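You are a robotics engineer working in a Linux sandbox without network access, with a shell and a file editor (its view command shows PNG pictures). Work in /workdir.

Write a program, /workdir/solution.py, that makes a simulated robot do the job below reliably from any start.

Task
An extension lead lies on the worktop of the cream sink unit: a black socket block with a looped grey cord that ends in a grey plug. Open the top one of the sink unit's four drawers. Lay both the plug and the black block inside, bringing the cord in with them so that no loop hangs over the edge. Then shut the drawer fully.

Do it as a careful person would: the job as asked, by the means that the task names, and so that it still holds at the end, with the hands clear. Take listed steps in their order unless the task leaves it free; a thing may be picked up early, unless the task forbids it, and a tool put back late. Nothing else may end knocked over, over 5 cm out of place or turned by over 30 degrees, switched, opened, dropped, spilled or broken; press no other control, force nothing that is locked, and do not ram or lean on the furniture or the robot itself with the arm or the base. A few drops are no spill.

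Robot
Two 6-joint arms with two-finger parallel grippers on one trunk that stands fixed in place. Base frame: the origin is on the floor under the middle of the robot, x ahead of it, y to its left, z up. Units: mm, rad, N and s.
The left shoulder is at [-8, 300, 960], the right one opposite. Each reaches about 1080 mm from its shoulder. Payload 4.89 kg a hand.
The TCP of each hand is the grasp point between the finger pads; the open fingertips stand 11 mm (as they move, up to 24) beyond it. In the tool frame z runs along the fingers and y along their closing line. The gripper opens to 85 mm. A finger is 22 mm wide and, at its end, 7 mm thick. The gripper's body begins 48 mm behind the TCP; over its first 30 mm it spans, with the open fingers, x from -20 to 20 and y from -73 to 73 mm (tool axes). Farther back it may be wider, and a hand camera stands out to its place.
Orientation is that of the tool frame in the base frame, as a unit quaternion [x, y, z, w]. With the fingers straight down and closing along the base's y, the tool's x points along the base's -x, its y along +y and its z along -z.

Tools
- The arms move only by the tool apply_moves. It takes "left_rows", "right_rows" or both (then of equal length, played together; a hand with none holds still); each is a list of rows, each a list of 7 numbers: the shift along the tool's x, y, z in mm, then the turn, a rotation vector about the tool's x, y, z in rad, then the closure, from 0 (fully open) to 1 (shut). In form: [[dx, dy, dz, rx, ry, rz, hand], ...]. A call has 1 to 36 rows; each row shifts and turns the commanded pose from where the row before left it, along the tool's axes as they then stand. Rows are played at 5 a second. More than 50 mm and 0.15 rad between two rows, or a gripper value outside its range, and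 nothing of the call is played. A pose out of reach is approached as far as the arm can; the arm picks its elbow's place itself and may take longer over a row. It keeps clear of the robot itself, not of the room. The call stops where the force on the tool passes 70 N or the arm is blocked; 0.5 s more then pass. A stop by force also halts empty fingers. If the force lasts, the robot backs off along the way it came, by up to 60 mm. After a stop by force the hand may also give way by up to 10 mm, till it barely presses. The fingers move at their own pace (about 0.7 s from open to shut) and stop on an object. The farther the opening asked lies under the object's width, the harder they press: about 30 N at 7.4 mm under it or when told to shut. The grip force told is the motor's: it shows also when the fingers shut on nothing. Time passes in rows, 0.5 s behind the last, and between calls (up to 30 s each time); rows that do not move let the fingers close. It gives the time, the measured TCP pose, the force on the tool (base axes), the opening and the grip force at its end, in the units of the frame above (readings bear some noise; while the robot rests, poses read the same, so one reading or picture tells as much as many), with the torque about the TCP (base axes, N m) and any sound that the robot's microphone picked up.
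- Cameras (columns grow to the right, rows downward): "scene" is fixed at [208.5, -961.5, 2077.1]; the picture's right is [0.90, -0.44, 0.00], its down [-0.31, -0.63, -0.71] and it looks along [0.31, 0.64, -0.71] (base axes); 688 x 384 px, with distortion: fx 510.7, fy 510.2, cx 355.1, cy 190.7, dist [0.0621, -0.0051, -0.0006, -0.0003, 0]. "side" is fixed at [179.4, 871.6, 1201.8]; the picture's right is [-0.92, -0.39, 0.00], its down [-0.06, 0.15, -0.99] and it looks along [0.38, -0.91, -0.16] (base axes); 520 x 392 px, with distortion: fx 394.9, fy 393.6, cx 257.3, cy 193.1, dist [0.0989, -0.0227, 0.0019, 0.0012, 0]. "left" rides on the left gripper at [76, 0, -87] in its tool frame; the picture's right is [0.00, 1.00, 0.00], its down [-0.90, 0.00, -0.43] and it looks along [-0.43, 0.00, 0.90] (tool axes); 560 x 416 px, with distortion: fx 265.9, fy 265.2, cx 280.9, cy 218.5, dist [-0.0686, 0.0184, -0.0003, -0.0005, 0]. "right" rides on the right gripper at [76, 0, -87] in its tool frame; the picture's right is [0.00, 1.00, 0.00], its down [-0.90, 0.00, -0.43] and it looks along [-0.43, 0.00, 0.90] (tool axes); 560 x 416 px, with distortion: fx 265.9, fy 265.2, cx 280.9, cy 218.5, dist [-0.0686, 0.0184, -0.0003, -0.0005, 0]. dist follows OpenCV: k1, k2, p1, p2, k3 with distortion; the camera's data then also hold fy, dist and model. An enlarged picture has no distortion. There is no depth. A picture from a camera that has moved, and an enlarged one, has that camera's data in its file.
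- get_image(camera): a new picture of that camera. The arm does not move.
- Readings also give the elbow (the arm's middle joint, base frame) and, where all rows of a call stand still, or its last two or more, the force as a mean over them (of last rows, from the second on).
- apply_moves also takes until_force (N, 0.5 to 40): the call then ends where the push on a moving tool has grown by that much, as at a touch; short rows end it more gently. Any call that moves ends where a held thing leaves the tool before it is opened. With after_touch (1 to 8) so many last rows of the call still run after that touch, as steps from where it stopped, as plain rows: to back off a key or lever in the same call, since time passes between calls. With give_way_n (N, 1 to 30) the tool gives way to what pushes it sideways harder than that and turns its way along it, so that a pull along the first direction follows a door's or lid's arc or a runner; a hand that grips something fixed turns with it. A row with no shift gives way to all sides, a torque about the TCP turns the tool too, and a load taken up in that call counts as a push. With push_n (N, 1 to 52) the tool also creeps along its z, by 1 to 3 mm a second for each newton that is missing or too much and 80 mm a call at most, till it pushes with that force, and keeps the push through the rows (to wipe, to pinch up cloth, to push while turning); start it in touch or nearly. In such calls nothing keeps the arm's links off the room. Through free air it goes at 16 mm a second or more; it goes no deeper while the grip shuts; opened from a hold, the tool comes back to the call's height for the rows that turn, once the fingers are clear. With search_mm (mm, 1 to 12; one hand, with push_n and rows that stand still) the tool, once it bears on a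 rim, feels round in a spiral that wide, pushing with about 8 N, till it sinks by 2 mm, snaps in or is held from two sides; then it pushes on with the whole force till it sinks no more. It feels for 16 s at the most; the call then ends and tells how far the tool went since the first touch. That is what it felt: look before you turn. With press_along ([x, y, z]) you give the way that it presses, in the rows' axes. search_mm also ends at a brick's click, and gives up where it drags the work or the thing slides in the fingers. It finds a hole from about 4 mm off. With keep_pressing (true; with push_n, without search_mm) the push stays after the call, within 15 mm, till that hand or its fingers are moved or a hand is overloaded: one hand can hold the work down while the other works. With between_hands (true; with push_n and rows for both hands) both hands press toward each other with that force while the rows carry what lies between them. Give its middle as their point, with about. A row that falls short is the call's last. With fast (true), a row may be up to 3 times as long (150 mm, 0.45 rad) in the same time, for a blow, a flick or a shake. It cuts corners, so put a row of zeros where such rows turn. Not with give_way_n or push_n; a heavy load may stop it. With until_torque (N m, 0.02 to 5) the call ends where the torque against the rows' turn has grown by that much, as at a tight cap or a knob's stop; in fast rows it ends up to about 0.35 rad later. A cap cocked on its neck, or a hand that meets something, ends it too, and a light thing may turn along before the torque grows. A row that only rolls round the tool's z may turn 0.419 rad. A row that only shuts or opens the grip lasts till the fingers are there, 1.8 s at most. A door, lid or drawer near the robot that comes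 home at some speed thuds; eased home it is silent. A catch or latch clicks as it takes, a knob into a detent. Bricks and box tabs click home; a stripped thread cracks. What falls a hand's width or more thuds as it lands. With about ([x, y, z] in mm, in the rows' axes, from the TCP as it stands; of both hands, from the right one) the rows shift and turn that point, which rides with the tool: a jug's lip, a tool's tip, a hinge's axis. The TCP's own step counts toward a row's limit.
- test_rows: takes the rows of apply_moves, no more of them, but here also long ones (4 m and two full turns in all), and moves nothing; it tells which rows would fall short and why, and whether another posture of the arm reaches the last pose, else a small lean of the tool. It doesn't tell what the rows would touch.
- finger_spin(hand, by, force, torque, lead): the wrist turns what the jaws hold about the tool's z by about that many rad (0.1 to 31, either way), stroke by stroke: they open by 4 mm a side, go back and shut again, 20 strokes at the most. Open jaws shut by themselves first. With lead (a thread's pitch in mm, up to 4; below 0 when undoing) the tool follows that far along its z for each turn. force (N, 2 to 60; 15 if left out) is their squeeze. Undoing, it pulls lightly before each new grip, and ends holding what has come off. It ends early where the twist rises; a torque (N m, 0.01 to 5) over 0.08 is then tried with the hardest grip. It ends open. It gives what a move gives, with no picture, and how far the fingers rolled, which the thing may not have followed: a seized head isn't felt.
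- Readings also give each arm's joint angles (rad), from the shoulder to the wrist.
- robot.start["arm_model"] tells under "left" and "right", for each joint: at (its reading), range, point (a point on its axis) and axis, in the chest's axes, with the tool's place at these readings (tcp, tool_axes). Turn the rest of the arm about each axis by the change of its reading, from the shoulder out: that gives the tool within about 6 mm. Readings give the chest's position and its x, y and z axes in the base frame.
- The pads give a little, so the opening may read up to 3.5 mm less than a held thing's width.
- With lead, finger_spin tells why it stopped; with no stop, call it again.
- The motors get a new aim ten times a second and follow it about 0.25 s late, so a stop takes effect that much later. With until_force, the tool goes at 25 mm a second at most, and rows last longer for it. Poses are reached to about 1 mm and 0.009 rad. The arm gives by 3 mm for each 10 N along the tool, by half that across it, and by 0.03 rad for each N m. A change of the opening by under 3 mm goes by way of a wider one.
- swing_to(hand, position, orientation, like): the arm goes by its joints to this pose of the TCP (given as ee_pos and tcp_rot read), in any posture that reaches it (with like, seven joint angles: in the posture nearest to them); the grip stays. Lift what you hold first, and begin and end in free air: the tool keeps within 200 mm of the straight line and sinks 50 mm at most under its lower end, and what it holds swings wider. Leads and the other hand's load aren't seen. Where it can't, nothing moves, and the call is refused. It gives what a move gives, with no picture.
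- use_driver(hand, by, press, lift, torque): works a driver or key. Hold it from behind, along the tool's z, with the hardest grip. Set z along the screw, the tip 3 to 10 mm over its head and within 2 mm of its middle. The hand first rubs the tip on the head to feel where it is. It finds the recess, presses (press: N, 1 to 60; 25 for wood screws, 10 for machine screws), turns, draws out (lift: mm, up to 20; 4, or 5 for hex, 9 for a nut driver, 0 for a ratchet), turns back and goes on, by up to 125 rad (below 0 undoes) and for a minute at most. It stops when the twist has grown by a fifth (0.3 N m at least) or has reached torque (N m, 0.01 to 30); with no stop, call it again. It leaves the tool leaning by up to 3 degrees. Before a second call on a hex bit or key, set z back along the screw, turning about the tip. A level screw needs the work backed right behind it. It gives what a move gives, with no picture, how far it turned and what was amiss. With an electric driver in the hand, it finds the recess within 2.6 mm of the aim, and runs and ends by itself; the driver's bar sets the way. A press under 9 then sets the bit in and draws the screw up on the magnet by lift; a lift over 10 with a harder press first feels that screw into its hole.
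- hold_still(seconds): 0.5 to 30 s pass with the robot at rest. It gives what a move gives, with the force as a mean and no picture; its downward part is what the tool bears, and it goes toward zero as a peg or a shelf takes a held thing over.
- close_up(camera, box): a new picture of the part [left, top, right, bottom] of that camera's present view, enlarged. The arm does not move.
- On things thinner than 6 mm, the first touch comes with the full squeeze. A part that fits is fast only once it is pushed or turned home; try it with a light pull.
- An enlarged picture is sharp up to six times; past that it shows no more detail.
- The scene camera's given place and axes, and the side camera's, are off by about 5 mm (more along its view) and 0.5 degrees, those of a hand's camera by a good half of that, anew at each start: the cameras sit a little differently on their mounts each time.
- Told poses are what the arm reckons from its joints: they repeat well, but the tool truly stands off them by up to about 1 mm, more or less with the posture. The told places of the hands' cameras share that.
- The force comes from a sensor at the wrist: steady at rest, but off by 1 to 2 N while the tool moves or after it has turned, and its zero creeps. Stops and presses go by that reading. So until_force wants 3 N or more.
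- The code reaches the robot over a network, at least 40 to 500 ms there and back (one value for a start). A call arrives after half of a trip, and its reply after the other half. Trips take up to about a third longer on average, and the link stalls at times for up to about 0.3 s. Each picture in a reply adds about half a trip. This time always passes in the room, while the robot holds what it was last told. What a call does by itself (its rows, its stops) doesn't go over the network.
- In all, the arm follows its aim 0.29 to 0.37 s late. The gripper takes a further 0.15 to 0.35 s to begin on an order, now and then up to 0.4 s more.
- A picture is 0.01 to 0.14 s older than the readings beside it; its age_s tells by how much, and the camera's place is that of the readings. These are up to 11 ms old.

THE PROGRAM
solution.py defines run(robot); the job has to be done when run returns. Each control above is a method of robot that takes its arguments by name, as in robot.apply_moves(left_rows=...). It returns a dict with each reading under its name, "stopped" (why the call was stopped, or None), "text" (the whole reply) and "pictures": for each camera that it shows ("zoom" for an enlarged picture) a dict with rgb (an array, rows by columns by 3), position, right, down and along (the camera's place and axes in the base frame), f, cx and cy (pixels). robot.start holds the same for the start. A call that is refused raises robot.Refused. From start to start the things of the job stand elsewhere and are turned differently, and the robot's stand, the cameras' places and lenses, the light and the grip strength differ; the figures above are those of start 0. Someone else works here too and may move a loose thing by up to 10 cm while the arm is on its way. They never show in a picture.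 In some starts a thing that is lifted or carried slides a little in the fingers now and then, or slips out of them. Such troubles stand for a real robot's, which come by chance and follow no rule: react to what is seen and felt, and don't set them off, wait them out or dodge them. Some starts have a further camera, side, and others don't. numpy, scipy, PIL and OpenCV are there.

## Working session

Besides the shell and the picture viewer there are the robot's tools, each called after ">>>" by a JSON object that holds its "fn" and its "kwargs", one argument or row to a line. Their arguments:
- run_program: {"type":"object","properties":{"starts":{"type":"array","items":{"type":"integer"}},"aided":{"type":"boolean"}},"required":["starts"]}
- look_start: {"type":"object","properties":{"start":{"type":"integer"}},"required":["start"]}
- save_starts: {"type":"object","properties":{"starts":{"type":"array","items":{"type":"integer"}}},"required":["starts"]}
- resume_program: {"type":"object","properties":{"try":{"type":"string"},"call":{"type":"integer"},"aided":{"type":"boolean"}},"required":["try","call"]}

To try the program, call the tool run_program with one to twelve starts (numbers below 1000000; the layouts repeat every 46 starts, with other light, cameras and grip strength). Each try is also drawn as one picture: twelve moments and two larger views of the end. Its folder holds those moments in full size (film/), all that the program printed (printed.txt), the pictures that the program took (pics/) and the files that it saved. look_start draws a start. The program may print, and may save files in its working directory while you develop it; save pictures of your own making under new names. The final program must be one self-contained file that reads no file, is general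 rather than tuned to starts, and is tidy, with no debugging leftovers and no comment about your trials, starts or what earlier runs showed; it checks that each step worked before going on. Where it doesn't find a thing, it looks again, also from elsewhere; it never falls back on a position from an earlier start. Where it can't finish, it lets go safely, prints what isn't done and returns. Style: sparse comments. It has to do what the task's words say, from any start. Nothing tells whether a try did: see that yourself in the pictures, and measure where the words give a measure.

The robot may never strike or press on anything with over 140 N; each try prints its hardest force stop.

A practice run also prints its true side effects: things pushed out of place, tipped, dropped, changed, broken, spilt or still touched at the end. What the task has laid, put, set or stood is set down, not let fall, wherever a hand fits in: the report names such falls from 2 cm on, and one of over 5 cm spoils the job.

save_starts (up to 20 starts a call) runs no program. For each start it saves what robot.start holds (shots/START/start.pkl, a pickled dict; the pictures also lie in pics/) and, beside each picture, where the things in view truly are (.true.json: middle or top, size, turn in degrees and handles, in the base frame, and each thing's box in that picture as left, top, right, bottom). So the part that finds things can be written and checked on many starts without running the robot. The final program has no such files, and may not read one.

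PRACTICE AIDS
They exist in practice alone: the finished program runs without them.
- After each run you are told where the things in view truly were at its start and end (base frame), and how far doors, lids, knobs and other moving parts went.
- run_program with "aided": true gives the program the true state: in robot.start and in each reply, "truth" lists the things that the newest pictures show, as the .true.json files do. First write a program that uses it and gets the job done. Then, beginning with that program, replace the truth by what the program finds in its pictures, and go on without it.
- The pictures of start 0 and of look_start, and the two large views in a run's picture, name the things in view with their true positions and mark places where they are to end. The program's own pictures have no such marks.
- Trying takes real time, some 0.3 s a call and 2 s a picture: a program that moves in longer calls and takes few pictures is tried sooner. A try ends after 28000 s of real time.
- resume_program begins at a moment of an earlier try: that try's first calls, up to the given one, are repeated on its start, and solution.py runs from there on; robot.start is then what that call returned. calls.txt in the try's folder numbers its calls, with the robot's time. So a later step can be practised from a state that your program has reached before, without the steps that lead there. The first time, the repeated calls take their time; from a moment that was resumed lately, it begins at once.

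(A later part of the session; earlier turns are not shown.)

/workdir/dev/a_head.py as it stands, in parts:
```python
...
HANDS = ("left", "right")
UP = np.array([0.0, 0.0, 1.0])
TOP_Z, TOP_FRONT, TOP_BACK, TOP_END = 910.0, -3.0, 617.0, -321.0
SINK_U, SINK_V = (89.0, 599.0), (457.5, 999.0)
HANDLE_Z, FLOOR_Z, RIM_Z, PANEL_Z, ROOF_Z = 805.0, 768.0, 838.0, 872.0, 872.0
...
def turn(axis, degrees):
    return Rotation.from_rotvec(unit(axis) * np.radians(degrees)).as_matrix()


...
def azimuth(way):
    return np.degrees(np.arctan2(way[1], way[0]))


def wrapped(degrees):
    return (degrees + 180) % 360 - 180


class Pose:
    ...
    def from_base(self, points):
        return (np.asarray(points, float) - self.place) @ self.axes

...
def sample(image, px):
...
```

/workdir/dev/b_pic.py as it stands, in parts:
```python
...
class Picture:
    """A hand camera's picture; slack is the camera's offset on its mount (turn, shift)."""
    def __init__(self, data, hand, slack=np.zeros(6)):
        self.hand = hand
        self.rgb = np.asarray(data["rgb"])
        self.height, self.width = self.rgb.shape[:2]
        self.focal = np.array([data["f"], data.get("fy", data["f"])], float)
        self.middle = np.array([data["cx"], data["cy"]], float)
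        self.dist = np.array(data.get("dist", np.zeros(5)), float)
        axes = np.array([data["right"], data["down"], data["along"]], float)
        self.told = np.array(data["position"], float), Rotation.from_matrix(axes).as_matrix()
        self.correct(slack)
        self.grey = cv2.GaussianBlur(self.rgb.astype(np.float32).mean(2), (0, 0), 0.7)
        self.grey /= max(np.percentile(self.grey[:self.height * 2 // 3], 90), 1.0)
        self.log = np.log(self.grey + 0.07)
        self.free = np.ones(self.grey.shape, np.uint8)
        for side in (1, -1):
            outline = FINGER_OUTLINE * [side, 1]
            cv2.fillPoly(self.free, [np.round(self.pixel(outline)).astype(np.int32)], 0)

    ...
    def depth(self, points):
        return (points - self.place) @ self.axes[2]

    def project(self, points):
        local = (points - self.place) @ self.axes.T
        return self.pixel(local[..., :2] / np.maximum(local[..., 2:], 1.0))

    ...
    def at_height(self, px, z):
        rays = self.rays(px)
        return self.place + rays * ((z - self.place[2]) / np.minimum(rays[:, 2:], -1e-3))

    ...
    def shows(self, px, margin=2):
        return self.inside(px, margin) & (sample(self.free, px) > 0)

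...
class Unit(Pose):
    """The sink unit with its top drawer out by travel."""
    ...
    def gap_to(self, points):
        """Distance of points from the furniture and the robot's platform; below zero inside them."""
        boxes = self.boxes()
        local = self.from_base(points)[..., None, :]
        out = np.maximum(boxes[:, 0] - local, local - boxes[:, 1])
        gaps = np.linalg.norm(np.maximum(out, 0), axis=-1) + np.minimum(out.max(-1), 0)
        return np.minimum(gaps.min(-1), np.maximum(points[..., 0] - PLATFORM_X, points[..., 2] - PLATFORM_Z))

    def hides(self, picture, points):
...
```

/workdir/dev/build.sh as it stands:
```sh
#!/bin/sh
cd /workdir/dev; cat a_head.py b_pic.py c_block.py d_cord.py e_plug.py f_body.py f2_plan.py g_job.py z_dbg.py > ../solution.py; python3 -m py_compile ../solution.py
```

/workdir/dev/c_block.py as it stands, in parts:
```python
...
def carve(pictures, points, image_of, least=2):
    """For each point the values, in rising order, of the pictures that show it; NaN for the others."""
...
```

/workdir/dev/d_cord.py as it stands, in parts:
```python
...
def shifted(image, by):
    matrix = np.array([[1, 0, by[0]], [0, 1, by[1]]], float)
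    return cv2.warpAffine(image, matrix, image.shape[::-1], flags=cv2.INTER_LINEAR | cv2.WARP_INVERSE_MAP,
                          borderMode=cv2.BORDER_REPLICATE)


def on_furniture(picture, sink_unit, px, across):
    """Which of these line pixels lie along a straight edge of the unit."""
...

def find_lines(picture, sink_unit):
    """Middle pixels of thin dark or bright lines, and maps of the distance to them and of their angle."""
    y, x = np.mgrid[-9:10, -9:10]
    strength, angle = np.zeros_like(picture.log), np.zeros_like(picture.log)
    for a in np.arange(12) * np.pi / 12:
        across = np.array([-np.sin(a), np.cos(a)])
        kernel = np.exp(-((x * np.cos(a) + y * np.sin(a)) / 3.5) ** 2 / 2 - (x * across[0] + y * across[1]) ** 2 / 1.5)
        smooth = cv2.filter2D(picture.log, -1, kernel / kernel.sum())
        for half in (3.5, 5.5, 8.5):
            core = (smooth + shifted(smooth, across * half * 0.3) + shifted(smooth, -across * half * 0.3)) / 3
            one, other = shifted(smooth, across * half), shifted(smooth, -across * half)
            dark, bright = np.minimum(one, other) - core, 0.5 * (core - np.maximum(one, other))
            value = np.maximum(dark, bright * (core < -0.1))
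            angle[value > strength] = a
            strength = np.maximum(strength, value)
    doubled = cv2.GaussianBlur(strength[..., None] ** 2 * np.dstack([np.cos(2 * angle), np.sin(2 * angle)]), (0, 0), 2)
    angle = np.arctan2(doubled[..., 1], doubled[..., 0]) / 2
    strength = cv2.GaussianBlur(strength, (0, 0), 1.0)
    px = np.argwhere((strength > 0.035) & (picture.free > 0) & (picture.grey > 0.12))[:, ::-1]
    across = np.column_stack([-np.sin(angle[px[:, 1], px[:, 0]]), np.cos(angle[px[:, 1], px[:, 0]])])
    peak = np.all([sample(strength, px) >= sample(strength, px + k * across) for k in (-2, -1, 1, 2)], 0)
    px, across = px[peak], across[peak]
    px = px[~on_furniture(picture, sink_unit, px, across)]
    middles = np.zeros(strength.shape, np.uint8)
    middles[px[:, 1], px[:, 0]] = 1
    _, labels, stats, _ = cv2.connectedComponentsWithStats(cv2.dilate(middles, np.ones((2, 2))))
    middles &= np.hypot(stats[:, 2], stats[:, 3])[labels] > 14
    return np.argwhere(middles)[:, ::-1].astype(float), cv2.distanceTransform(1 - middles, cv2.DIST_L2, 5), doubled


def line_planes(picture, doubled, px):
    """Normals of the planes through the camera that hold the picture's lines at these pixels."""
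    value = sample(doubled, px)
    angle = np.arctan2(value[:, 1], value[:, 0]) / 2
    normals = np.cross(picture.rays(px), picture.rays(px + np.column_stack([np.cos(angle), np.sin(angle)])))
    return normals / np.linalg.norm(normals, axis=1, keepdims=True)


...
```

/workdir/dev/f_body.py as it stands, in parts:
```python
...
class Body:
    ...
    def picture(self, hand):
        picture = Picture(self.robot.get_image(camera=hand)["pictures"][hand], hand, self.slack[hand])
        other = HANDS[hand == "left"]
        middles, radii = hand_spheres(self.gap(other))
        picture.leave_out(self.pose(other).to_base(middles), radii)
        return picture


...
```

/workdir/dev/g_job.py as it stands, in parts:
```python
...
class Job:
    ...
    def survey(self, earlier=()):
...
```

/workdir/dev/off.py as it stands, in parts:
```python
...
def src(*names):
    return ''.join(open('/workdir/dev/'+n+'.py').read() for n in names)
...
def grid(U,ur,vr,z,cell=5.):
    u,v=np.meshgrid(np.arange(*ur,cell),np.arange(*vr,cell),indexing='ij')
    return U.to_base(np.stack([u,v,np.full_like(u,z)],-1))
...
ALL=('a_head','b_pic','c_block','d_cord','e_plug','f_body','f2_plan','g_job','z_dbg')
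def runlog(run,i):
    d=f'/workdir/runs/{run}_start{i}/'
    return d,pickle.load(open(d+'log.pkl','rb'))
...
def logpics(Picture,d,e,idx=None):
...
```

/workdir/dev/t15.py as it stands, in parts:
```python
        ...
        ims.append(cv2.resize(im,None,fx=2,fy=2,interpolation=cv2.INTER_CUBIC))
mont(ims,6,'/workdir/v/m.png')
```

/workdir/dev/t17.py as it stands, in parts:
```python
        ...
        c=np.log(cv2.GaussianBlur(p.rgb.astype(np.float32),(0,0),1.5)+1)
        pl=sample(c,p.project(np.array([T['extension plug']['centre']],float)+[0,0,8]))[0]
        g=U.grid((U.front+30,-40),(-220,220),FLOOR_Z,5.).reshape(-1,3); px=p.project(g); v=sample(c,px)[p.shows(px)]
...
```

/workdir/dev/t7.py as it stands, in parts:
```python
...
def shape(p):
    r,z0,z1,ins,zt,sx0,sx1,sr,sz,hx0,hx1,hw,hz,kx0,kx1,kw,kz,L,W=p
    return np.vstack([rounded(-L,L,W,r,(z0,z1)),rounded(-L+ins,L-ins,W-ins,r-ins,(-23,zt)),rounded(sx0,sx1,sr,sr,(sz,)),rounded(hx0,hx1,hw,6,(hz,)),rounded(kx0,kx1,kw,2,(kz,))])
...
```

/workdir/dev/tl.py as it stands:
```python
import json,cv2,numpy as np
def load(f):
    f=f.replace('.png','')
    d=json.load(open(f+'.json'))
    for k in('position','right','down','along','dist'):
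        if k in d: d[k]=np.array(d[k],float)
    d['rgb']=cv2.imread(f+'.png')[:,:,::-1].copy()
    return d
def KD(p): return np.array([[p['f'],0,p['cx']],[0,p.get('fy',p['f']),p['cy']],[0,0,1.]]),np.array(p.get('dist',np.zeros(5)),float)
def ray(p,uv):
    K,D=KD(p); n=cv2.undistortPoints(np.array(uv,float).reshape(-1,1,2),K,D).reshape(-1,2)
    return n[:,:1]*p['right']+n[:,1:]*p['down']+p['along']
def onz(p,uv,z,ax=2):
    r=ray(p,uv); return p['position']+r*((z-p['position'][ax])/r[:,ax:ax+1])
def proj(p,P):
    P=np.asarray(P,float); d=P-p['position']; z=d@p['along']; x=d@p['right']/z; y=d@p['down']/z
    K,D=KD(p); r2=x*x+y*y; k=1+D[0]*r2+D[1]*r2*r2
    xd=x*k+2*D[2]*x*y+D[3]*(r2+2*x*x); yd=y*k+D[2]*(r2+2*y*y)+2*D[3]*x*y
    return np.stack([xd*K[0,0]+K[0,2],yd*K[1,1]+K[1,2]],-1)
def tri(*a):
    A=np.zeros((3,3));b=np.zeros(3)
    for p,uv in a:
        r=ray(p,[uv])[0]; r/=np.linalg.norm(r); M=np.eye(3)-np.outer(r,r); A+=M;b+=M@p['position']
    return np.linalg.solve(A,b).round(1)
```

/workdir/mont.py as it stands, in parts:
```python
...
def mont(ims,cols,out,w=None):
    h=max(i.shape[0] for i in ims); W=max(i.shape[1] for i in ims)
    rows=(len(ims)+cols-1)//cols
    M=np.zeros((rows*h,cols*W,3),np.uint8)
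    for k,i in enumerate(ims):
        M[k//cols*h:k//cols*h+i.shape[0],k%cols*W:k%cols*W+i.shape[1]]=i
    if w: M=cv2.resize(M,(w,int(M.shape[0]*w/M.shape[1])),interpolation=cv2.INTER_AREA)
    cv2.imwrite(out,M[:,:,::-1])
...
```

```bash
cd /workdir/dev; cp d_cord.py old_d_cord.py; cp e_plug.py old_e_plug.py; python3 - <<'EOF'
s=open('d_cord.py').read()
a=s.index('def find_lines'); b=s.index('def line_planes')
new='''def tint_of(picture, sink_unit):
    """How much cooler than the worktop each pixel is, shade aside; the grey plug and cord come to about 1."""
    if picture.tint is None:
        colour = np.log(cv2.GaussianBlur(picture.rgb.astype(np.float32), (0, 0), 0.8) + 1)
        tint = (colour[..., 1:].mean(2) - colour[..., 0] + 0.036 * picture.log) / 0.05
        white = np.vstack([sink_unit.grid((20, 580), (TOP_END + 20, SINK_V[0] - 20), TOP_Z, 15.0).reshape(-1, 3),
                           sink_unit.grid((sink_unit.front, 100), (-240, 240), FLOOR_Z, 15.0).reshape(-1, 3)])
        px = picture.project(white)
        px = px[picture.shows(px) & (picture.depth(white) > 60)]
        tint -= np.median(sample(tint, px) if len(px) else tint)
        picture.tint = tint * np.clip((picture.grey - 0.1) / 0.15, 0, 1)
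    return picture.tint


def find_lines(picture, sink_unit):
    """Middle pixels of thin grey lines, and maps of the distance to them and of their angle."""
    y, x = np.mgrid[-9:10, -9:10]
    both = np.dstack([np.clip(tint_of(picture, sink_unit), -0.3, 2.5), 1.5 * picture.log])
    strength, angle = np.zeros_like(picture.log), np.zeros_like(picture.log)
    for a in np.arange(12) * np.pi / 12:
        across = np.array([-np.sin(a), np.cos(a)])
        kernel = np.exp(-((x * np.cos(a) + y * np.sin(a)) / 3.5) ** 2 / 2 - (x * across[0] + y * across[1]) ** 2 / 1.5)
        smooth = cv2.filter2D(both, -1, kernel / kernel.sum())
        for half in (4.0, 6.0, 9.0):
            core = (smooth + shifted(smooth, across * half * 0.25) + shifted(smooth, -across * half * 0.25)) / 3
            one, other = shifted(smooth, across * half), shifted(smooth, -across * half)
            above, below = core - np.maximum(one, other), np.minimum(one, other) - core
            grey = np.clip((1 - np.abs(core[..., 0] - 1) / 0.75) * 2, 0, 1)
            value = grey * (np.maximum(above[..., 0], 0.5 * below[..., 0]).clip(0)
                            + np.maximum(below[..., 1], 0.5 * above[..., 1]).clip(0, 0.3))
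            angle[value > strength] = a
            strength = np.maximum(strength, value)
    doubled = cv2.GaussianBlur(strength[..., None] ** 2 * np.dstack([np.cos(2 * angle), np.sin(2 * angle)]), (0, 0), 2)
    angle = np.arctan2(doubled[..., 1], doubled[..., 0]) / 2
    strength = cv2.GaussianBlur(strength, (0, 0), 1.0)
    picture.strength = strength
    px = np.argwhere((strength > 0.2) & (picture.free > 0))[:, ::-1]
    across = np.column_stack([-np.sin(angle[px[:, 1], px[:, 0]]), np.cos(angle[px[:, 1], px[:, 0]])])
    peak = np.all([sample(strength, px) >= sample(strength, px + k * across) for k in (-2, -1, 1, 2)], 0)
    px, across = px[peak], across[peak]
    px = px[~on_furniture(picture, sink_unit, px, across)]
    middles = np.zeros(strength.shape, np.uint8)
    middles[px[:, 1], px[:, 0]] = 1
    _, labels, stats, _ = cv2.connectedComponentsWithStats(cv2.dilate(middles, np.ones((2, 2))))
    middles &= np.hypot(stats[:, 2], stats[:, 3])[labels] > 10
    return np.argwhere(middles)[:, ::-1].astype(float), cv2.distanceTransform(1 - middles, cv2.DIST_L2, 5), doubled


'''
s=s[:a]+new+s[b:]
s=s.replace("image.shape[::-1], flags","image.shape[1::-1], flags")
open('d_cord.py','w').write(s)
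s=open('b_pic.py').read()
s=s.replace("        self.free = np.ones(self.grey.shape, np.uint8)\n","        self.tint = None\n        self.free = np.ones(self.grey.shape, np.uint8)\n")
open('b_pic.py','w').write(s)
EOF
cat > t16.py <<'EOF'
from off import *
exec(src(*ALL[:-1]))
run=sys.argv[1]; ims=[]
for i in map(int,sys.argv[2:]):
    d,L=runlog(run,i); e=[e for e in L if e['what']=='laid'][-1]
    P=logpics(Picture,d,e); U=Unit(*e['unit'][0],e['unit'][1])
    for p in (P[0],P[3],P[4]):
        t=time.time(); px,_,_=find_lines(p,U); t=time.time()-t
        im=np.repeat(np.clip(p.strength*255,0,255).astype(np.uint8)[...,None],3,2); px=px.astype(int); im[px[:,1],px[:,0]]=(255,0,0)
        ims.append(im)
print(t)
mont(ims,3,'/workdir/v/m.png')
EOF
python3 t16.py 011 0 3 2
```

```text
0.648200511932373
```

View /workdir/v/m.png

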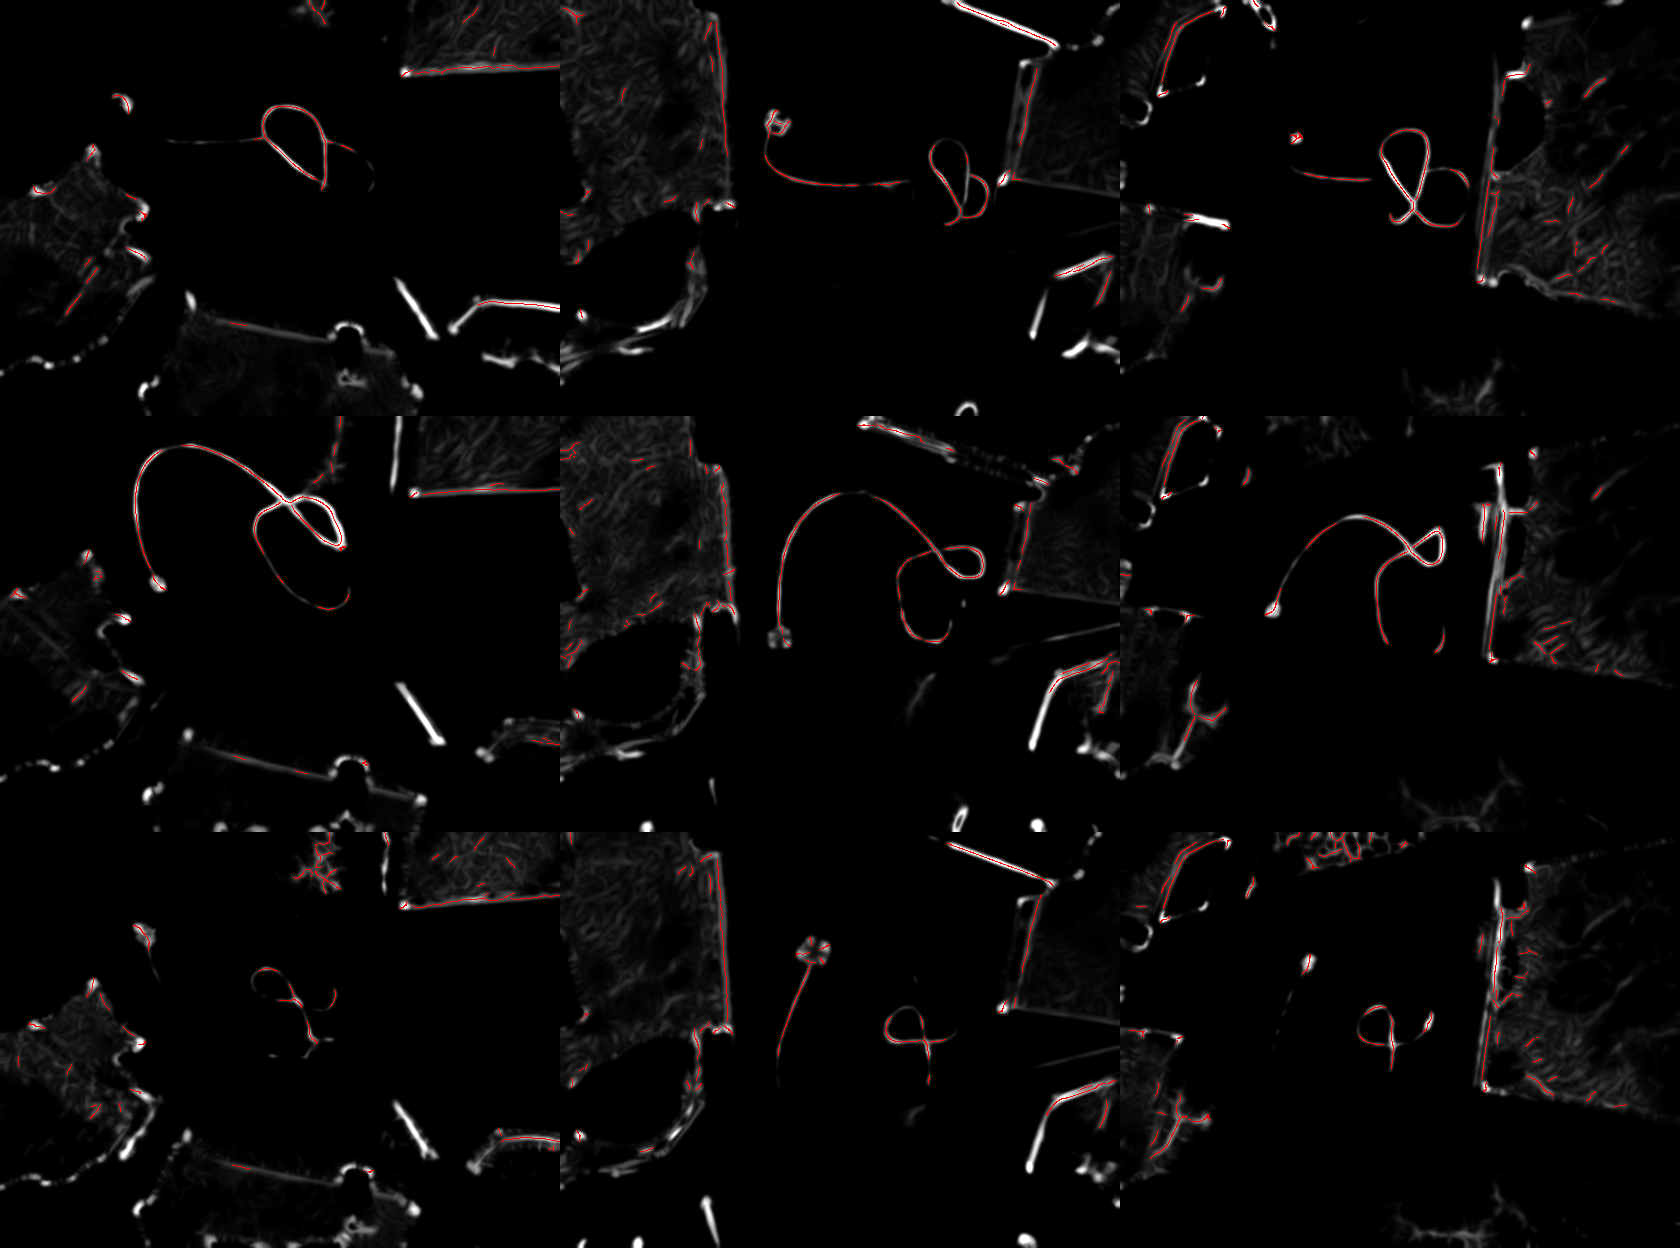

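```bash
cd /workdir/dev; python3 - <<'EOF'
s=open('d_cord.py').read()
old=s[s.index("            grey = np.clip((1 - np.abs"):s.index("            angle[value > strength] = a")]
new='''            value = (np.maximum(above[..., 0], 0.7 * below[..., 0] * (core[..., 0] > 0.7)).clip(0) * (core[..., 0] < 1.7)
                     + below[..., 1].clip(0, 0.2) * np.interp(core[..., 0], (0.12, 0.35, 1.0, 1.4), (0, 1, 1, 0)))
'''
s=s.replace(old,new).replace("1.5 * picture.log]","picture.log]").replace("strength > 0.2","strength > 0.16").replace("0.036 * picture.log","0.03 * picture.log")
s=s.replace("strength = np.maximum(strength, value)","strength = np.maximum(strength, value, dtype=np.float32)")
open('d_cord.py','w').write(s)
EOF
python3 t16.py 011 0 12 2
```

```text
0.7015714645385742
```

View /workdir/v/m.png

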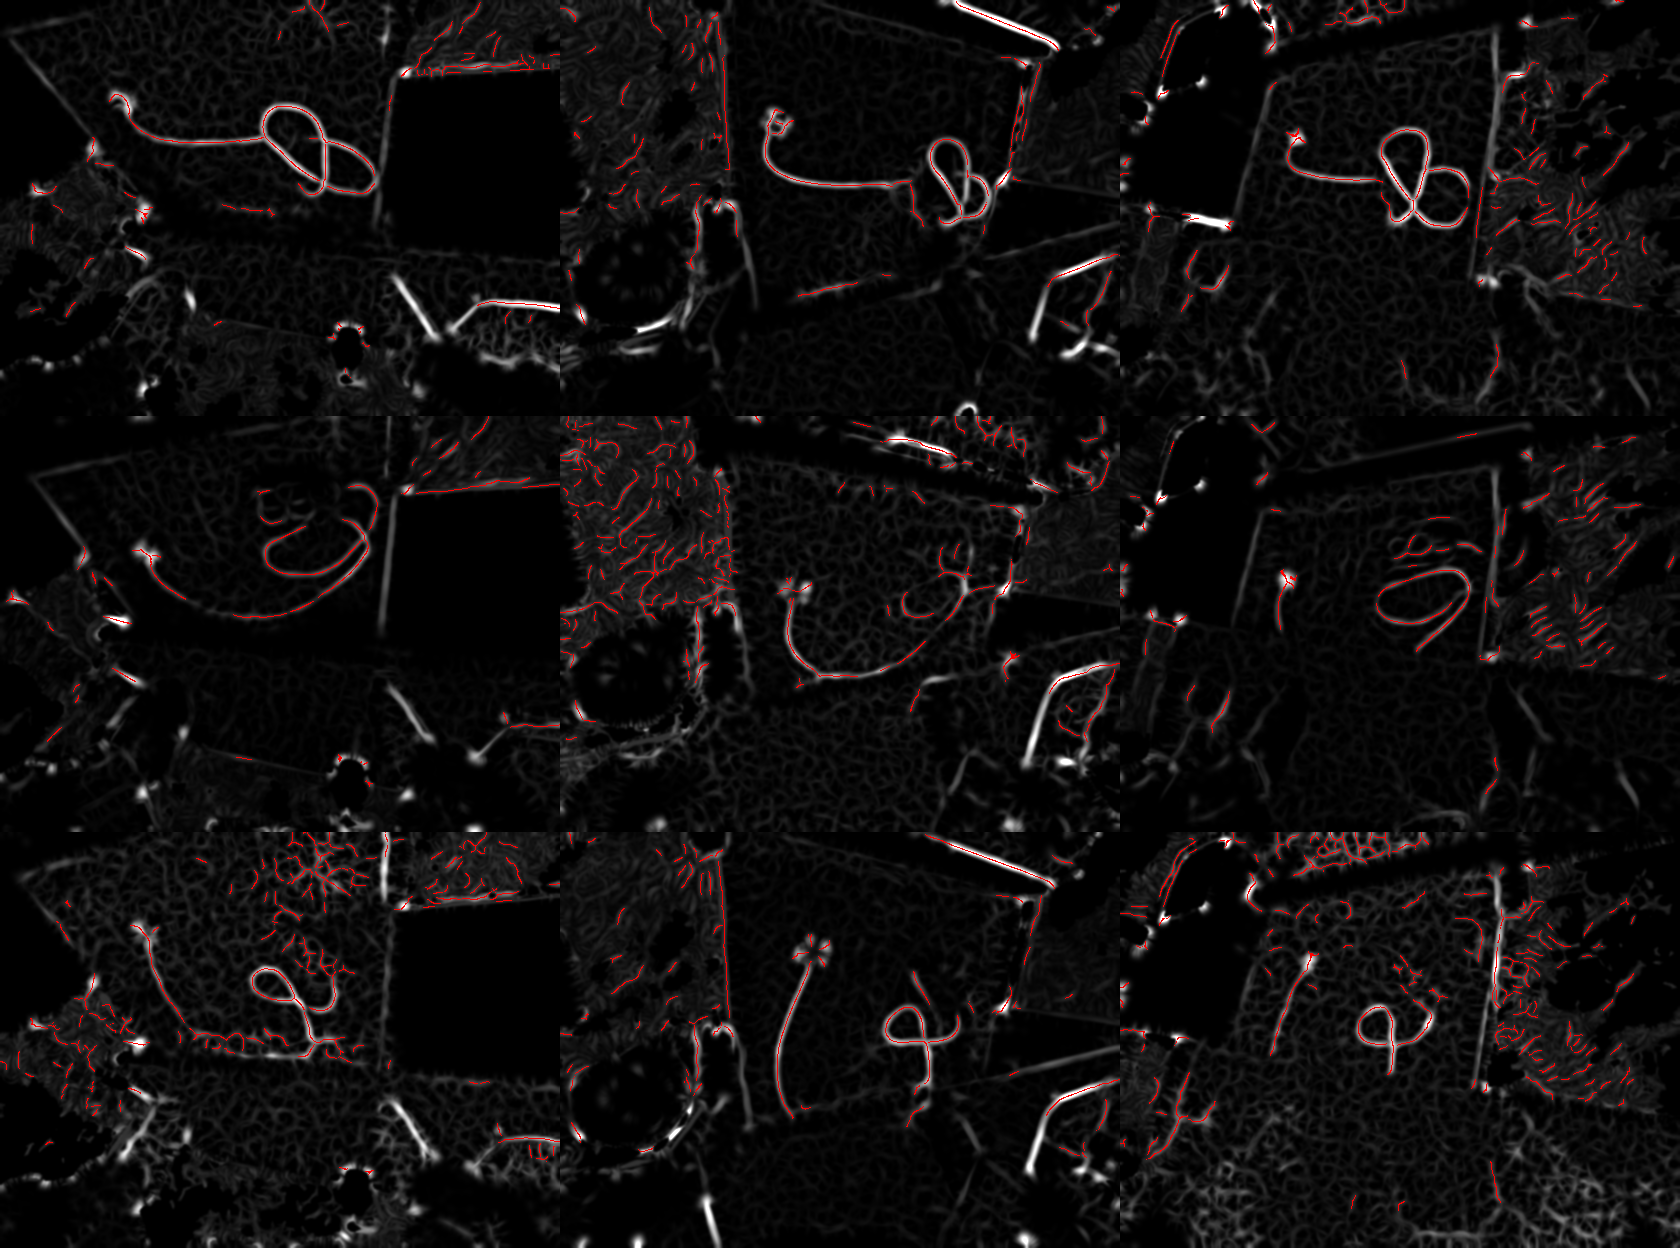

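```bash
cd /workdir/dev; python3 - <<'EOF'
s=open('d_cord.py').read()
s=s.replace("    picture.strength = strength\n","    strength -= cv2.medianBlur((255 * strength.clip(0, 1)).astype(np.uint8), 25) * (1.3 / 255)\n    picture.strength = strength\n").replace("strength > 0.16","strength > 0.09")
s=s.replace("""    middles &= np.hypot(stats[:, 2], stats[:, 3])[labels] > 10
""","""    middles &= ndimage.sum(strength * middles, labels, np.arange(count))[labels] > 3.5
""").replace("_, labels, stats, _ = cv2.connectedComponentsWithStats(","count, labels = cv2.connectedComponents(")
open('d_cord.py','w').write(s)
EOF
python3 t14.py 011 0 1 2 3 7 12 13 25 32 39 42
```

```text
0 fit 0.57 [-0. -0. -0.] plug 0.86 [0. 2. 5.] len 1072 top 835.0 836.0 t 0.8 5.0
1 fit 0.64 [-1.  1. -1.] plug 0.72 [-403.  128. -136.] len 952 top 918.0 923.0 t 0.8 4.9
2 fit 0.65 [-0. -0. -1.] plug 0.91 [ 1. -6.  6.] len 752 top 816.0 815.0 t 0.7 5.2
3 fit 0.62 [-2. -1.  1.] plug 0.67 [-246.  308.    5.] len 1128 top 846.0 847.0 t 0.9 5.3
7 fit 0.58 [-0. -0.  1.] plug 0.73 [250. 352.   4.] len 864 top 791.0 793.0 t 0.8 5.1
12 fit 0.62 [-0. -1.  0.] plug 0.90 [ 2. -3.  5.] len 832 top 794.0 795.0 t 0.9 5.1
13 fit 0.64 [ 2. -1. -0.] plug 0.83 [ 0. -1.  3.] len 1112 top 793.0 794.0 t 1.0 5.6
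25 fit 0.64 [ 1. -2. -0.] plug 0.85 [ 2. -4.  5.] len 1112 top 797.0 798.0 t 0.9 6.3
32 fit 0.65 [-0. -0.  1.] plug 0.73 [269. 246.   8.] len 1056 top 809.0 788.0 t 0.9 5.8
39 fit 0.70 [ 0. -0. -0.] plug 0.67 [-53. 517.   7.] len 1256 top 791.0 792.0 t 0.9 5.1
42 fit 0.73 [ 0. -1.  1.] plug 0.79 [ 3. -2. 10.] len 832 top 792.0 792.0 t 0.9 5.3
```

View /workdir/v/m.png

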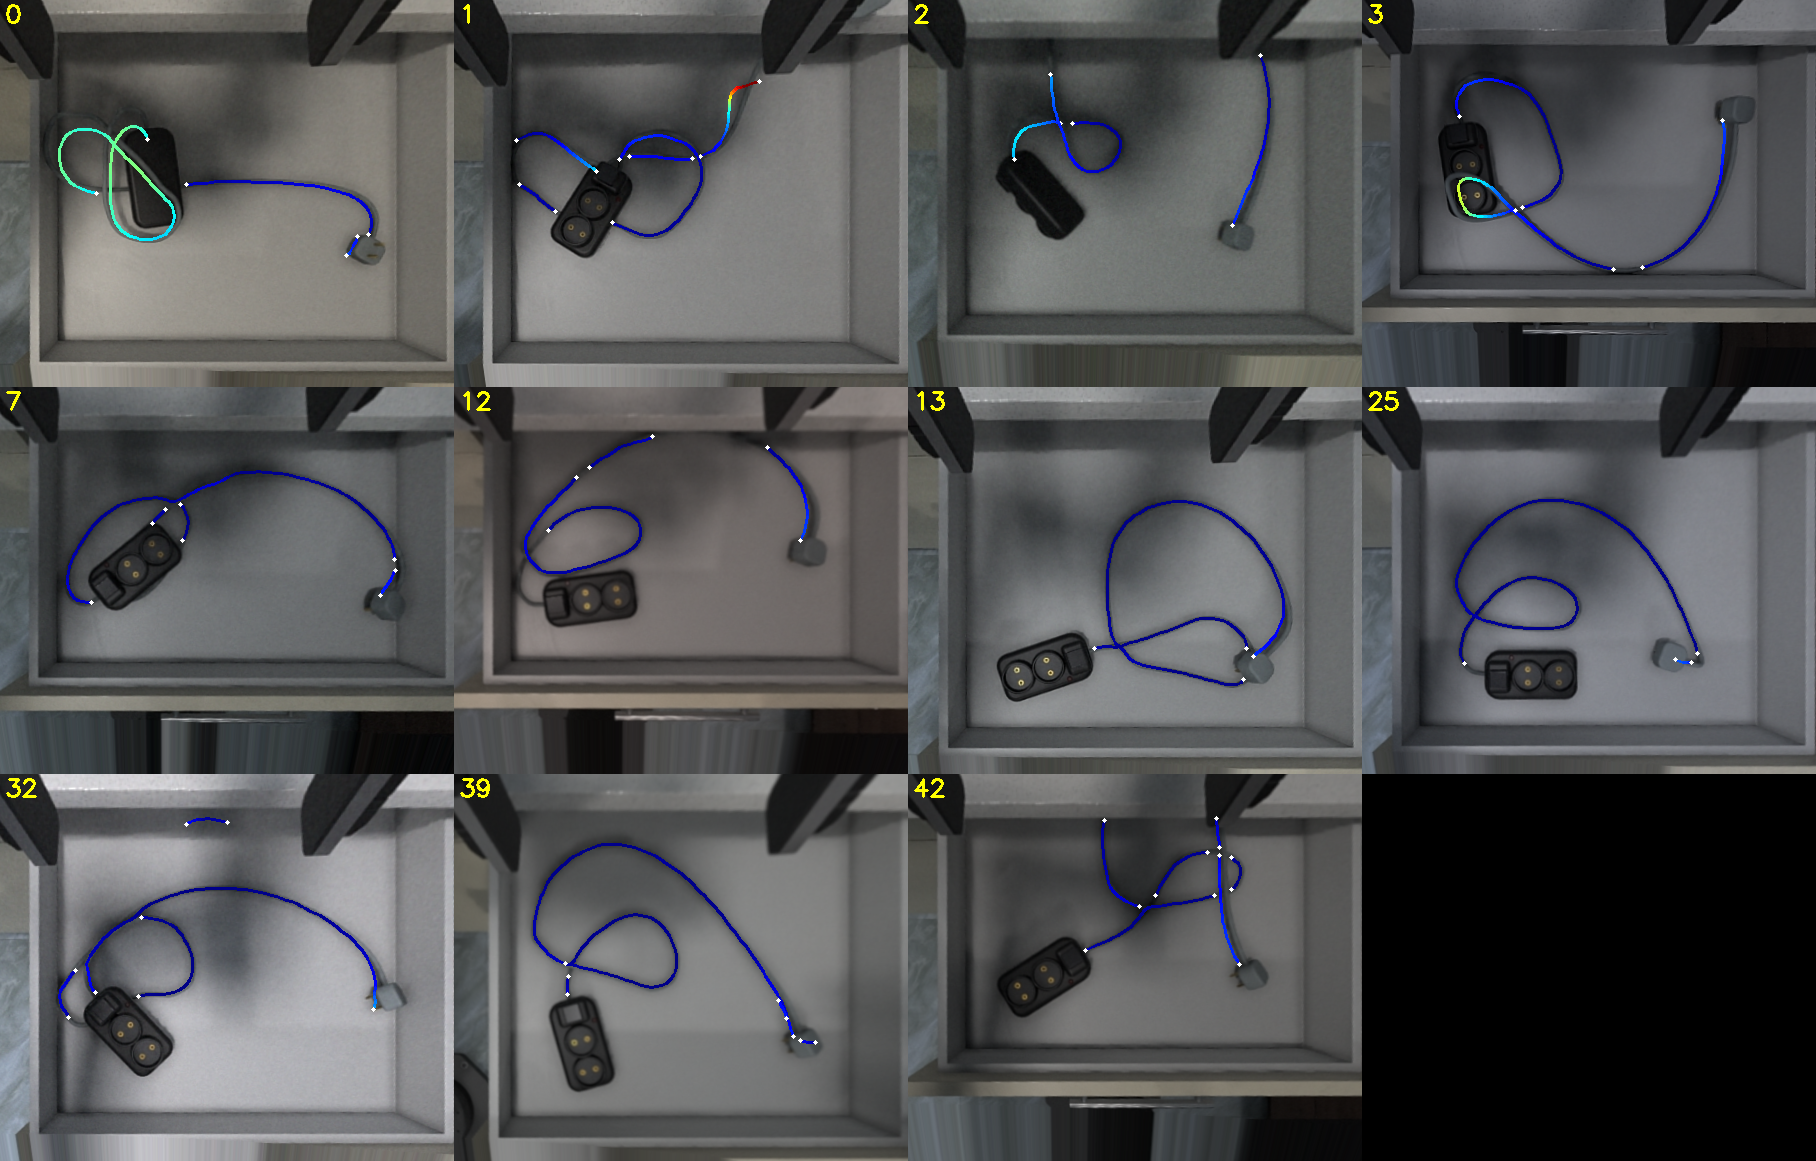

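```bash
cd /workdir/dev; cat > t15.py <<'EOF'
from off import *
exec(src(*ALL[:-1]))
ims=[]
for i in (0,1,2,3,7,12,13,25,32,39,42,10):
    d,L=runlog('011',i); e=[e for e in L if e['what']=='close'][-1]
    n=e['npic']; P=logpics(Picture,d,e,[n-3,n-1]); U=Unit(*e['unit'][0],e['unit'][1]); T={t['name']:t for t in e['truth']}
    t=T['extension plug']; g=[e for e in L if e['what']=='take'][0]['kw']['gap']
    for p in P:
        c=p.project(np.array(t['centre'],float)); s=int(100*266/p.depth(np.array(t['centre'],float)))
        im=cv2.getRectSubPix(p.rgb,(s,s),tuple(map(float,c)))
        im=np.clip(im*(220/np.percentile(p.rgb,90)),0,255).astype(np.uint8)
        im=cv2.resize(im,(260,260),interpolation=cv2.INTER_CUBIC); cv2.putText(im,'%d tilt%d gap%.0f z%d'%(i,t['tilt'],g,t['centre'][2]),(5,18),0,0.55,(255,0,0),1); ims.append(im)
mont(ims,6,'/workdir/v/m.png')
EOF
python3 t15.py
```

```text
(no output)
```

View /workdir/v/m.png

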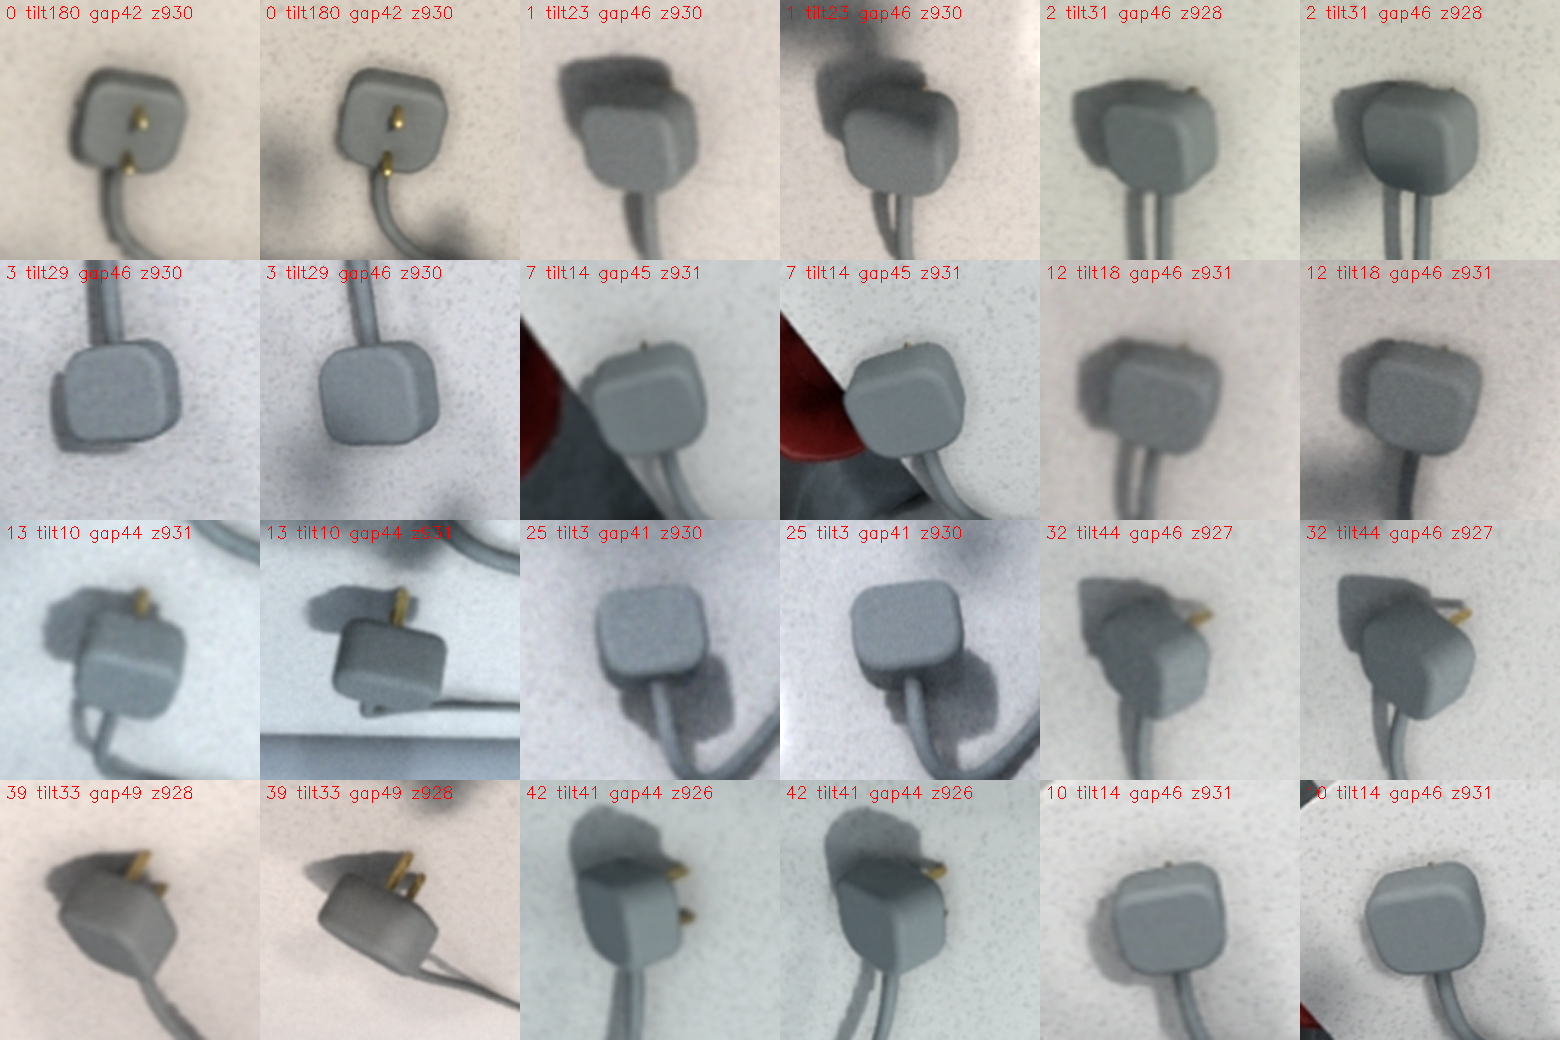

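```bash
cd /workdir/dev; cat > e_plug.py <<'EOF'


# ---------------------------------------------------------------- the plug

PLUG_RADIUS = 17.0
BLOB_RADII = np.array([5.0, 7.0, 10.0, 14.0, 20.0, 28.0])


def greyness(picture, sink_unit):
    return np.interp(tint_of(picture, sink_unit), (0.25, 0.55, 1.4, 1.8), (0, 1, 1, 0)).astype(np.float32)


def blob_maps(picture, sink_unit):
    """For each of BLOB_RADII, how much each pixel looks like the middle of a grey patch of that radius."""
    maps = []
    for radius in BLOB_RADII:
        small = cv2.resize(greyness(picture, sink_unit), None, fx=5 / radius, fy=5 / radius, interpolation=cv2.INTER_AREA)
        thick = cv2.morphologyEx(small, cv2.MORPH_OPEN, cv2.getStructuringElement(cv2.MORPH_ELLIPSE, (5, 5)))
        out = np.hypot(*np.mgrid[-12:13, -12:13])
        inner, ring = out <= 4, (out > 8) & (out <= 12)
        value = cv2.filter2D((small + 2 * thick) / 3, -1, inner / inner.sum() - 0.8 * ring / ring.sum())
        maps.append(cv2.resize(value, (picture.width, picture.height)))
    return maps


def find_plug(pictures, sink_unit, heights, allowed):
    """The plug, with x the way that the cord leaves it, and how well the pictures agree on it."""
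    maps = [blob_maps(picture, sink_unit) for picture in pictures]

    def score(points):
        total, count = 0.0, 0
        for picture, own in zip(pictures, maps):
            px, depth = picture.project(points), np.maximum(picture.depth(points), 1)
            shown = picture.shows(px, 6) & (depth > 60) & ~sink_unit.hides(picture, points)
            size = np.abs(np.log(PLUG_RADIUS * picture.focal[0] / depth / BLOB_RADII[:, None])).argmin(0)
            total, count = total + shown * np.choose(size, [sample(one, px) for one in own]), count + shown
        return total / np.maximum(count + 0.5, 3) * allowed(points)

    rays = [np.zeros((1, 3))]
    for picture, own in zip(pictures, maps):
        best = np.max(own, 0) * picture.free
        px = np.argwhere((best == cv2.dilate(best, np.ones((15, 15)))) & (best > 0.35))[:, ::-1]
        rays += [picture.at_height(px, z) for z in heights if len(px)]
    rays = np.vstack(rays)
    place = rays[np.argmax(score(rays))]
    for _ in range(2):
        around = place + np.mgrid[-12:13:3, -12:13:3, -18:19:3].reshape(3, -1).T
        values = score(around)
        place = np.average(around, 0, np.maximum(values - 0.85 * values.max(), 1e-9))
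    ways = np.array([(turn(UP, a) @ turn((0, 1, 0), dip))[:, 0] for a in range(0, 360, 10) for dip in (-10, 10, 30)])
    spokes = place + ways[:, None] * np.array([[24], [29], [34], [40]])
    seen = np.nan_to_num(carve(pictures, spokes, lambda picture: greyness(picture, sink_unit), 1), nan=1.0)
    along = ndimage.gaussian_filter1d(np.log(seen + 0.2).sum((0, 2)).reshape(36, 3).max(1), 1.0, mode="wrap")
    return Pose(place, turn(UP, 10 * np.argmax(along))), values.max()
EOF
cat > t18.py <<'EOF'
from off import *
exec(src(*ALL[:-1]))
np.set_printoptions(precision=0,suppress=True,linewidth=200)
cal=pickle.load(open('cal.pkl','rb'))
def test(i,P,U,T):
    B=T['extension block']; c=np.array(B['centre'])
    def allowed(p):
        l=U.from_base(p)
        return (l[:,0]>U.front-60)&(l[:,0]<600)&(l[:,1]>-450)&(l[:,1]<800)&(np.linalg.norm(p-c,axis=1)>45)&(U.gap_to(p)>5)
    t=time.time(); plug,score=find_plug(P,U,np.arange(780,1000,6.),allowed); t=time.time()-t
    _,s2=find_plug(P,U,np.arange(780,1000,6.),lambda p:allowed(p)&(np.linalg.norm(p-plug.place,axis=1)>60))
    tp=T.get('extension plug')
    print(i,'%.2f second %.2f'%(score,s2),(plug.place-tp['centre'],tp['tilt'],int(wrapped(azimuth(plug.axes[:,0])-tp['yaw']))) if tp else None,'%.1fs'%t)
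if sys.argv[1]=='top':
    for i in range(46):
        T,P=survey(i); U=Unit(*cal[i][0]); test(i,[Picture(p,n,cal[i][1][n]) for n,p in P[4:] if n in HANDS],U,T)
else:
    for i in map(int,sys.argv[2:]):
        d,L=runlog(sys.argv[1],i); e=[e for e in L if e['what']=='laid'][-1]
        test(i,logpics(Picture,d,e),Unit(*e['unit'][0],e['unit'][1]),{t['name']:t for t in e['truth']})
EOF
python3 t18.py 011 0 1 2 3 7 12 13 25 32 39 42; python3 t18.py top
```

```text
0 0.66 second 0.57 (array([ 3.,  4., -8.]), 180, -70) 0.6s
1 0.88 second 0.55 (array([-7.,  3.,  5.]), 53, -104) 0.5s
2 0.87 second 0.57 (array([ 0., -6.,  6.]), 27, -1) 0.6s
3 0.91 second 0.58 (array([-2., -3.,  8.]), 20, 2) 0.6s
7 0.87 second 0.61 (array([-1., -4.,  7.]), 22, -6) 0.5s
12 0.90 second 0.65 (array([ 1., -3.,  8.]), 18, -75) 0.5s
13 0.87 second 0.56 (array([ 0., -4.,  7.]), 16, -3) 0.6s
25 0.85 second 0.53 (array([1., 0., 9.]), 3, -1) 0.5s
32 0.85 second 0.57 (array([ 3., -0.,  9.]), 44, -119) 0.5s
39 0.81 second 0.52 (array([ 2., -0.,  9.]), 33, -111) 0.5s
42 0.88 second 0.53 (array([ 3., -6.,  6.]), 41, -4) 0.5s
0 0.65 second 0.65 (array([201., 536.,  -9.]), 180, 32) 0.6s
1 0.88 second 0.63 (array([ 4., -2.,  6.]), 23, -4) 0.6s
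2 0.79 second 0.61 (array([ 4., -3.,  6.]), 31, -75) 0.6s
3 0.86 second 0.63 (array([-3., -5.,  5.]), 29, 142) 0.5s
4 0.57 second 0.56 (array([-307.,  780.,   -8.]), 46, 20) 0.5s
5 0.84 second 0.61 (array([ 3.,  9., -6.]), 143, -17) 0.6s
6 0.89 second 0.61 (array([ 2., -4.,  5.]), 10, 163) 0.5s
7 0.64 second 0.63 (array([ 0., -4.,  4.]), 14, -36) 0.6s
8 0.66 second 0.56 (array([-4.,  1.,  4.]), 8, 22) 0.6s
9 0.77 second 0.53 (array([ 3., -5., -2.]), 4, -5) 0.7s
10 0.82 second 0.67 (array([ 2., -2.,  8.]), 14, -10) 0.6s
11 0.88 second 0.63 (array([-5.,  2.,  8.]), 35, -101) 0.6s
12 0.84 second 0.65 (array([ 4., -5.,  4.]), 18, -43) 0.6s
13 0.82 second 0.58 (array([ 3., -6.,  3.]), 10, -6) 0.6s
14 0.80 second 0.66 (array([ 2., -2.,  4.]), 4, -177) 0.5s
15 0.86 second 0.66 (array([ 3., -3.,  6.]), 9, -121) 0.5s
16 0.77 second 0.54 (array([ 6., -4., -2.]), 9, -15) 0.5s
17 0.77 second 0.57 (array([-3., -0.,  7.]), 17, -151) 0.7s
18 0.86 second 0.65 (array([ 1., -2.,  5.]), 17, -139) 0.5s
19 0.82 second 0.67 (array([ 8., -2.,  5.]), 43, -95) 0.6s
20 0.80 second 0.65 (array([ 8., -4.,  1.]), 4, 41) 0.5s
21 0.65 second 0.60 (array([357., 780., -10.]), 35, -3) 0.6s
22 0.76 second 0.56 (array([ 3., -4.,  4.]), 24, -1) 0.6s
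23 0.71 second 0.63 (array([-4.,  2.,  8.]), 7, 14) 0.6s
24 0.80 second 0.62 (array([-10.,   1.,  -4.]), 138, -103) 0.6s
25 0.73 second 0.60 (array([ 2., -1.,  6.]), 3, 58) 0.6s
26 0.85 second 0.60 (array([ 2., -3.,  5.]), 4, 41) 0.6s
27 0.85 second 0.65 (array([-3., -2.,  6.]), 26, -139) 0.6s
28 0.78 second 0.61 (array([ 2., -3.,  9.]), 36, -18) 0.6s
29 0.84 second 0.60 (array([ 3., -2.,  4.]), 3, 67) 0.6s
30 0.56 second 0.56 (array([ 5.,  2., 12.]), 41, -75) 0.7s
31 0.76 second 0.61 (array([ 1., -4., -0.]), 5, 50) 0.5s
32 0.61 second 0.60 (array([ 4., -0., 10.]), 44, -21) 0.6s
33 0.82 second 0.62 (array([ 0.,  1., 12.]), 43, -102) 0.6s
34 0.72 second 0.59 (array([-4., -1.,  6.]), 30, 100) 0.6s
35 0.59 second 0.59 (array([ 80., 758., -12.]), 16, 11) 0.6s
36 0.76 second 0.57 (array([12., -2.,  2.]), 42, -78) 0.6s
37 0.84 second 0.62 (array([ 1., -1.,  6.]), 3, 100) 0.6s
38 0.85 second 0.55 (array([-4., -2.,  7.]), 27, -115) 0.7s
39 0.82 second 0.64 (array([5., 1., 6.]), 33, -34) 0.6s
40 0.69 second 0.55 (array([ 2.,  2., 10.]), 41, -18) 0.6s
41 0.53 second 0.49 (array([322.,  -3., -23.]), 177, 142) 0.4s
42 0.74 second 0.60 (array([ 8., -1.,  5.]), 41, -124) 0.5s
43 0.87 second 0.64 (array([-2., -4.,  5.]), 37, 98) 0.6s
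44 0.78 second 0.53 (array([-0., -2.,  8.]), 10, 142) 0.7s
45 0.58 second 0.54 (array([-2., -5.,  3.]), 30, -5) 0.5s
```

```bash
cd /workdir/dev; cat > t19.py <<'EOF'
from off import *
exec(src(*ALL[:-1]))
cal=pickle.load(open('cal.pkl','rb')); ims=[]
for i in map(int,sys.argv[1:]):
    T,P=survey(i); U=Unit(*cal[i][0]); c=np.array(T['extension plug']['centre'],float)
    for p in [Picture(p,n,cal[i][1][n]) for n,p in P[4:] if n in HANDS]:
        s=int(160*266/p.depth(c)); q=tuple(map(float,p.project(c)))
        a=cv2.getRectSubPix(p.rgb,(s,s),q); b=cv2.getRectSubPix(tint_of(p,U).astype(np.float32),(s,s),q)
        b=cv2.applyColorMap(np.clip((b+0.5)/3*255,0,255).astype(np.uint8),cv2.COLORMAP_JET)[...,::-1]
        im=np.hstack([cv2.resize(k,(150,150)) for k in (a,b)]); cv2.putText(im,str(i),(5,18),0,0.55,(255,0,0),1); ims.append(im)
mont(ims,6,'/workdir/v/m.png')
EOF
python3 t19.py 0 4 21 30 35 45 41 32
```

```text
(no output)
```

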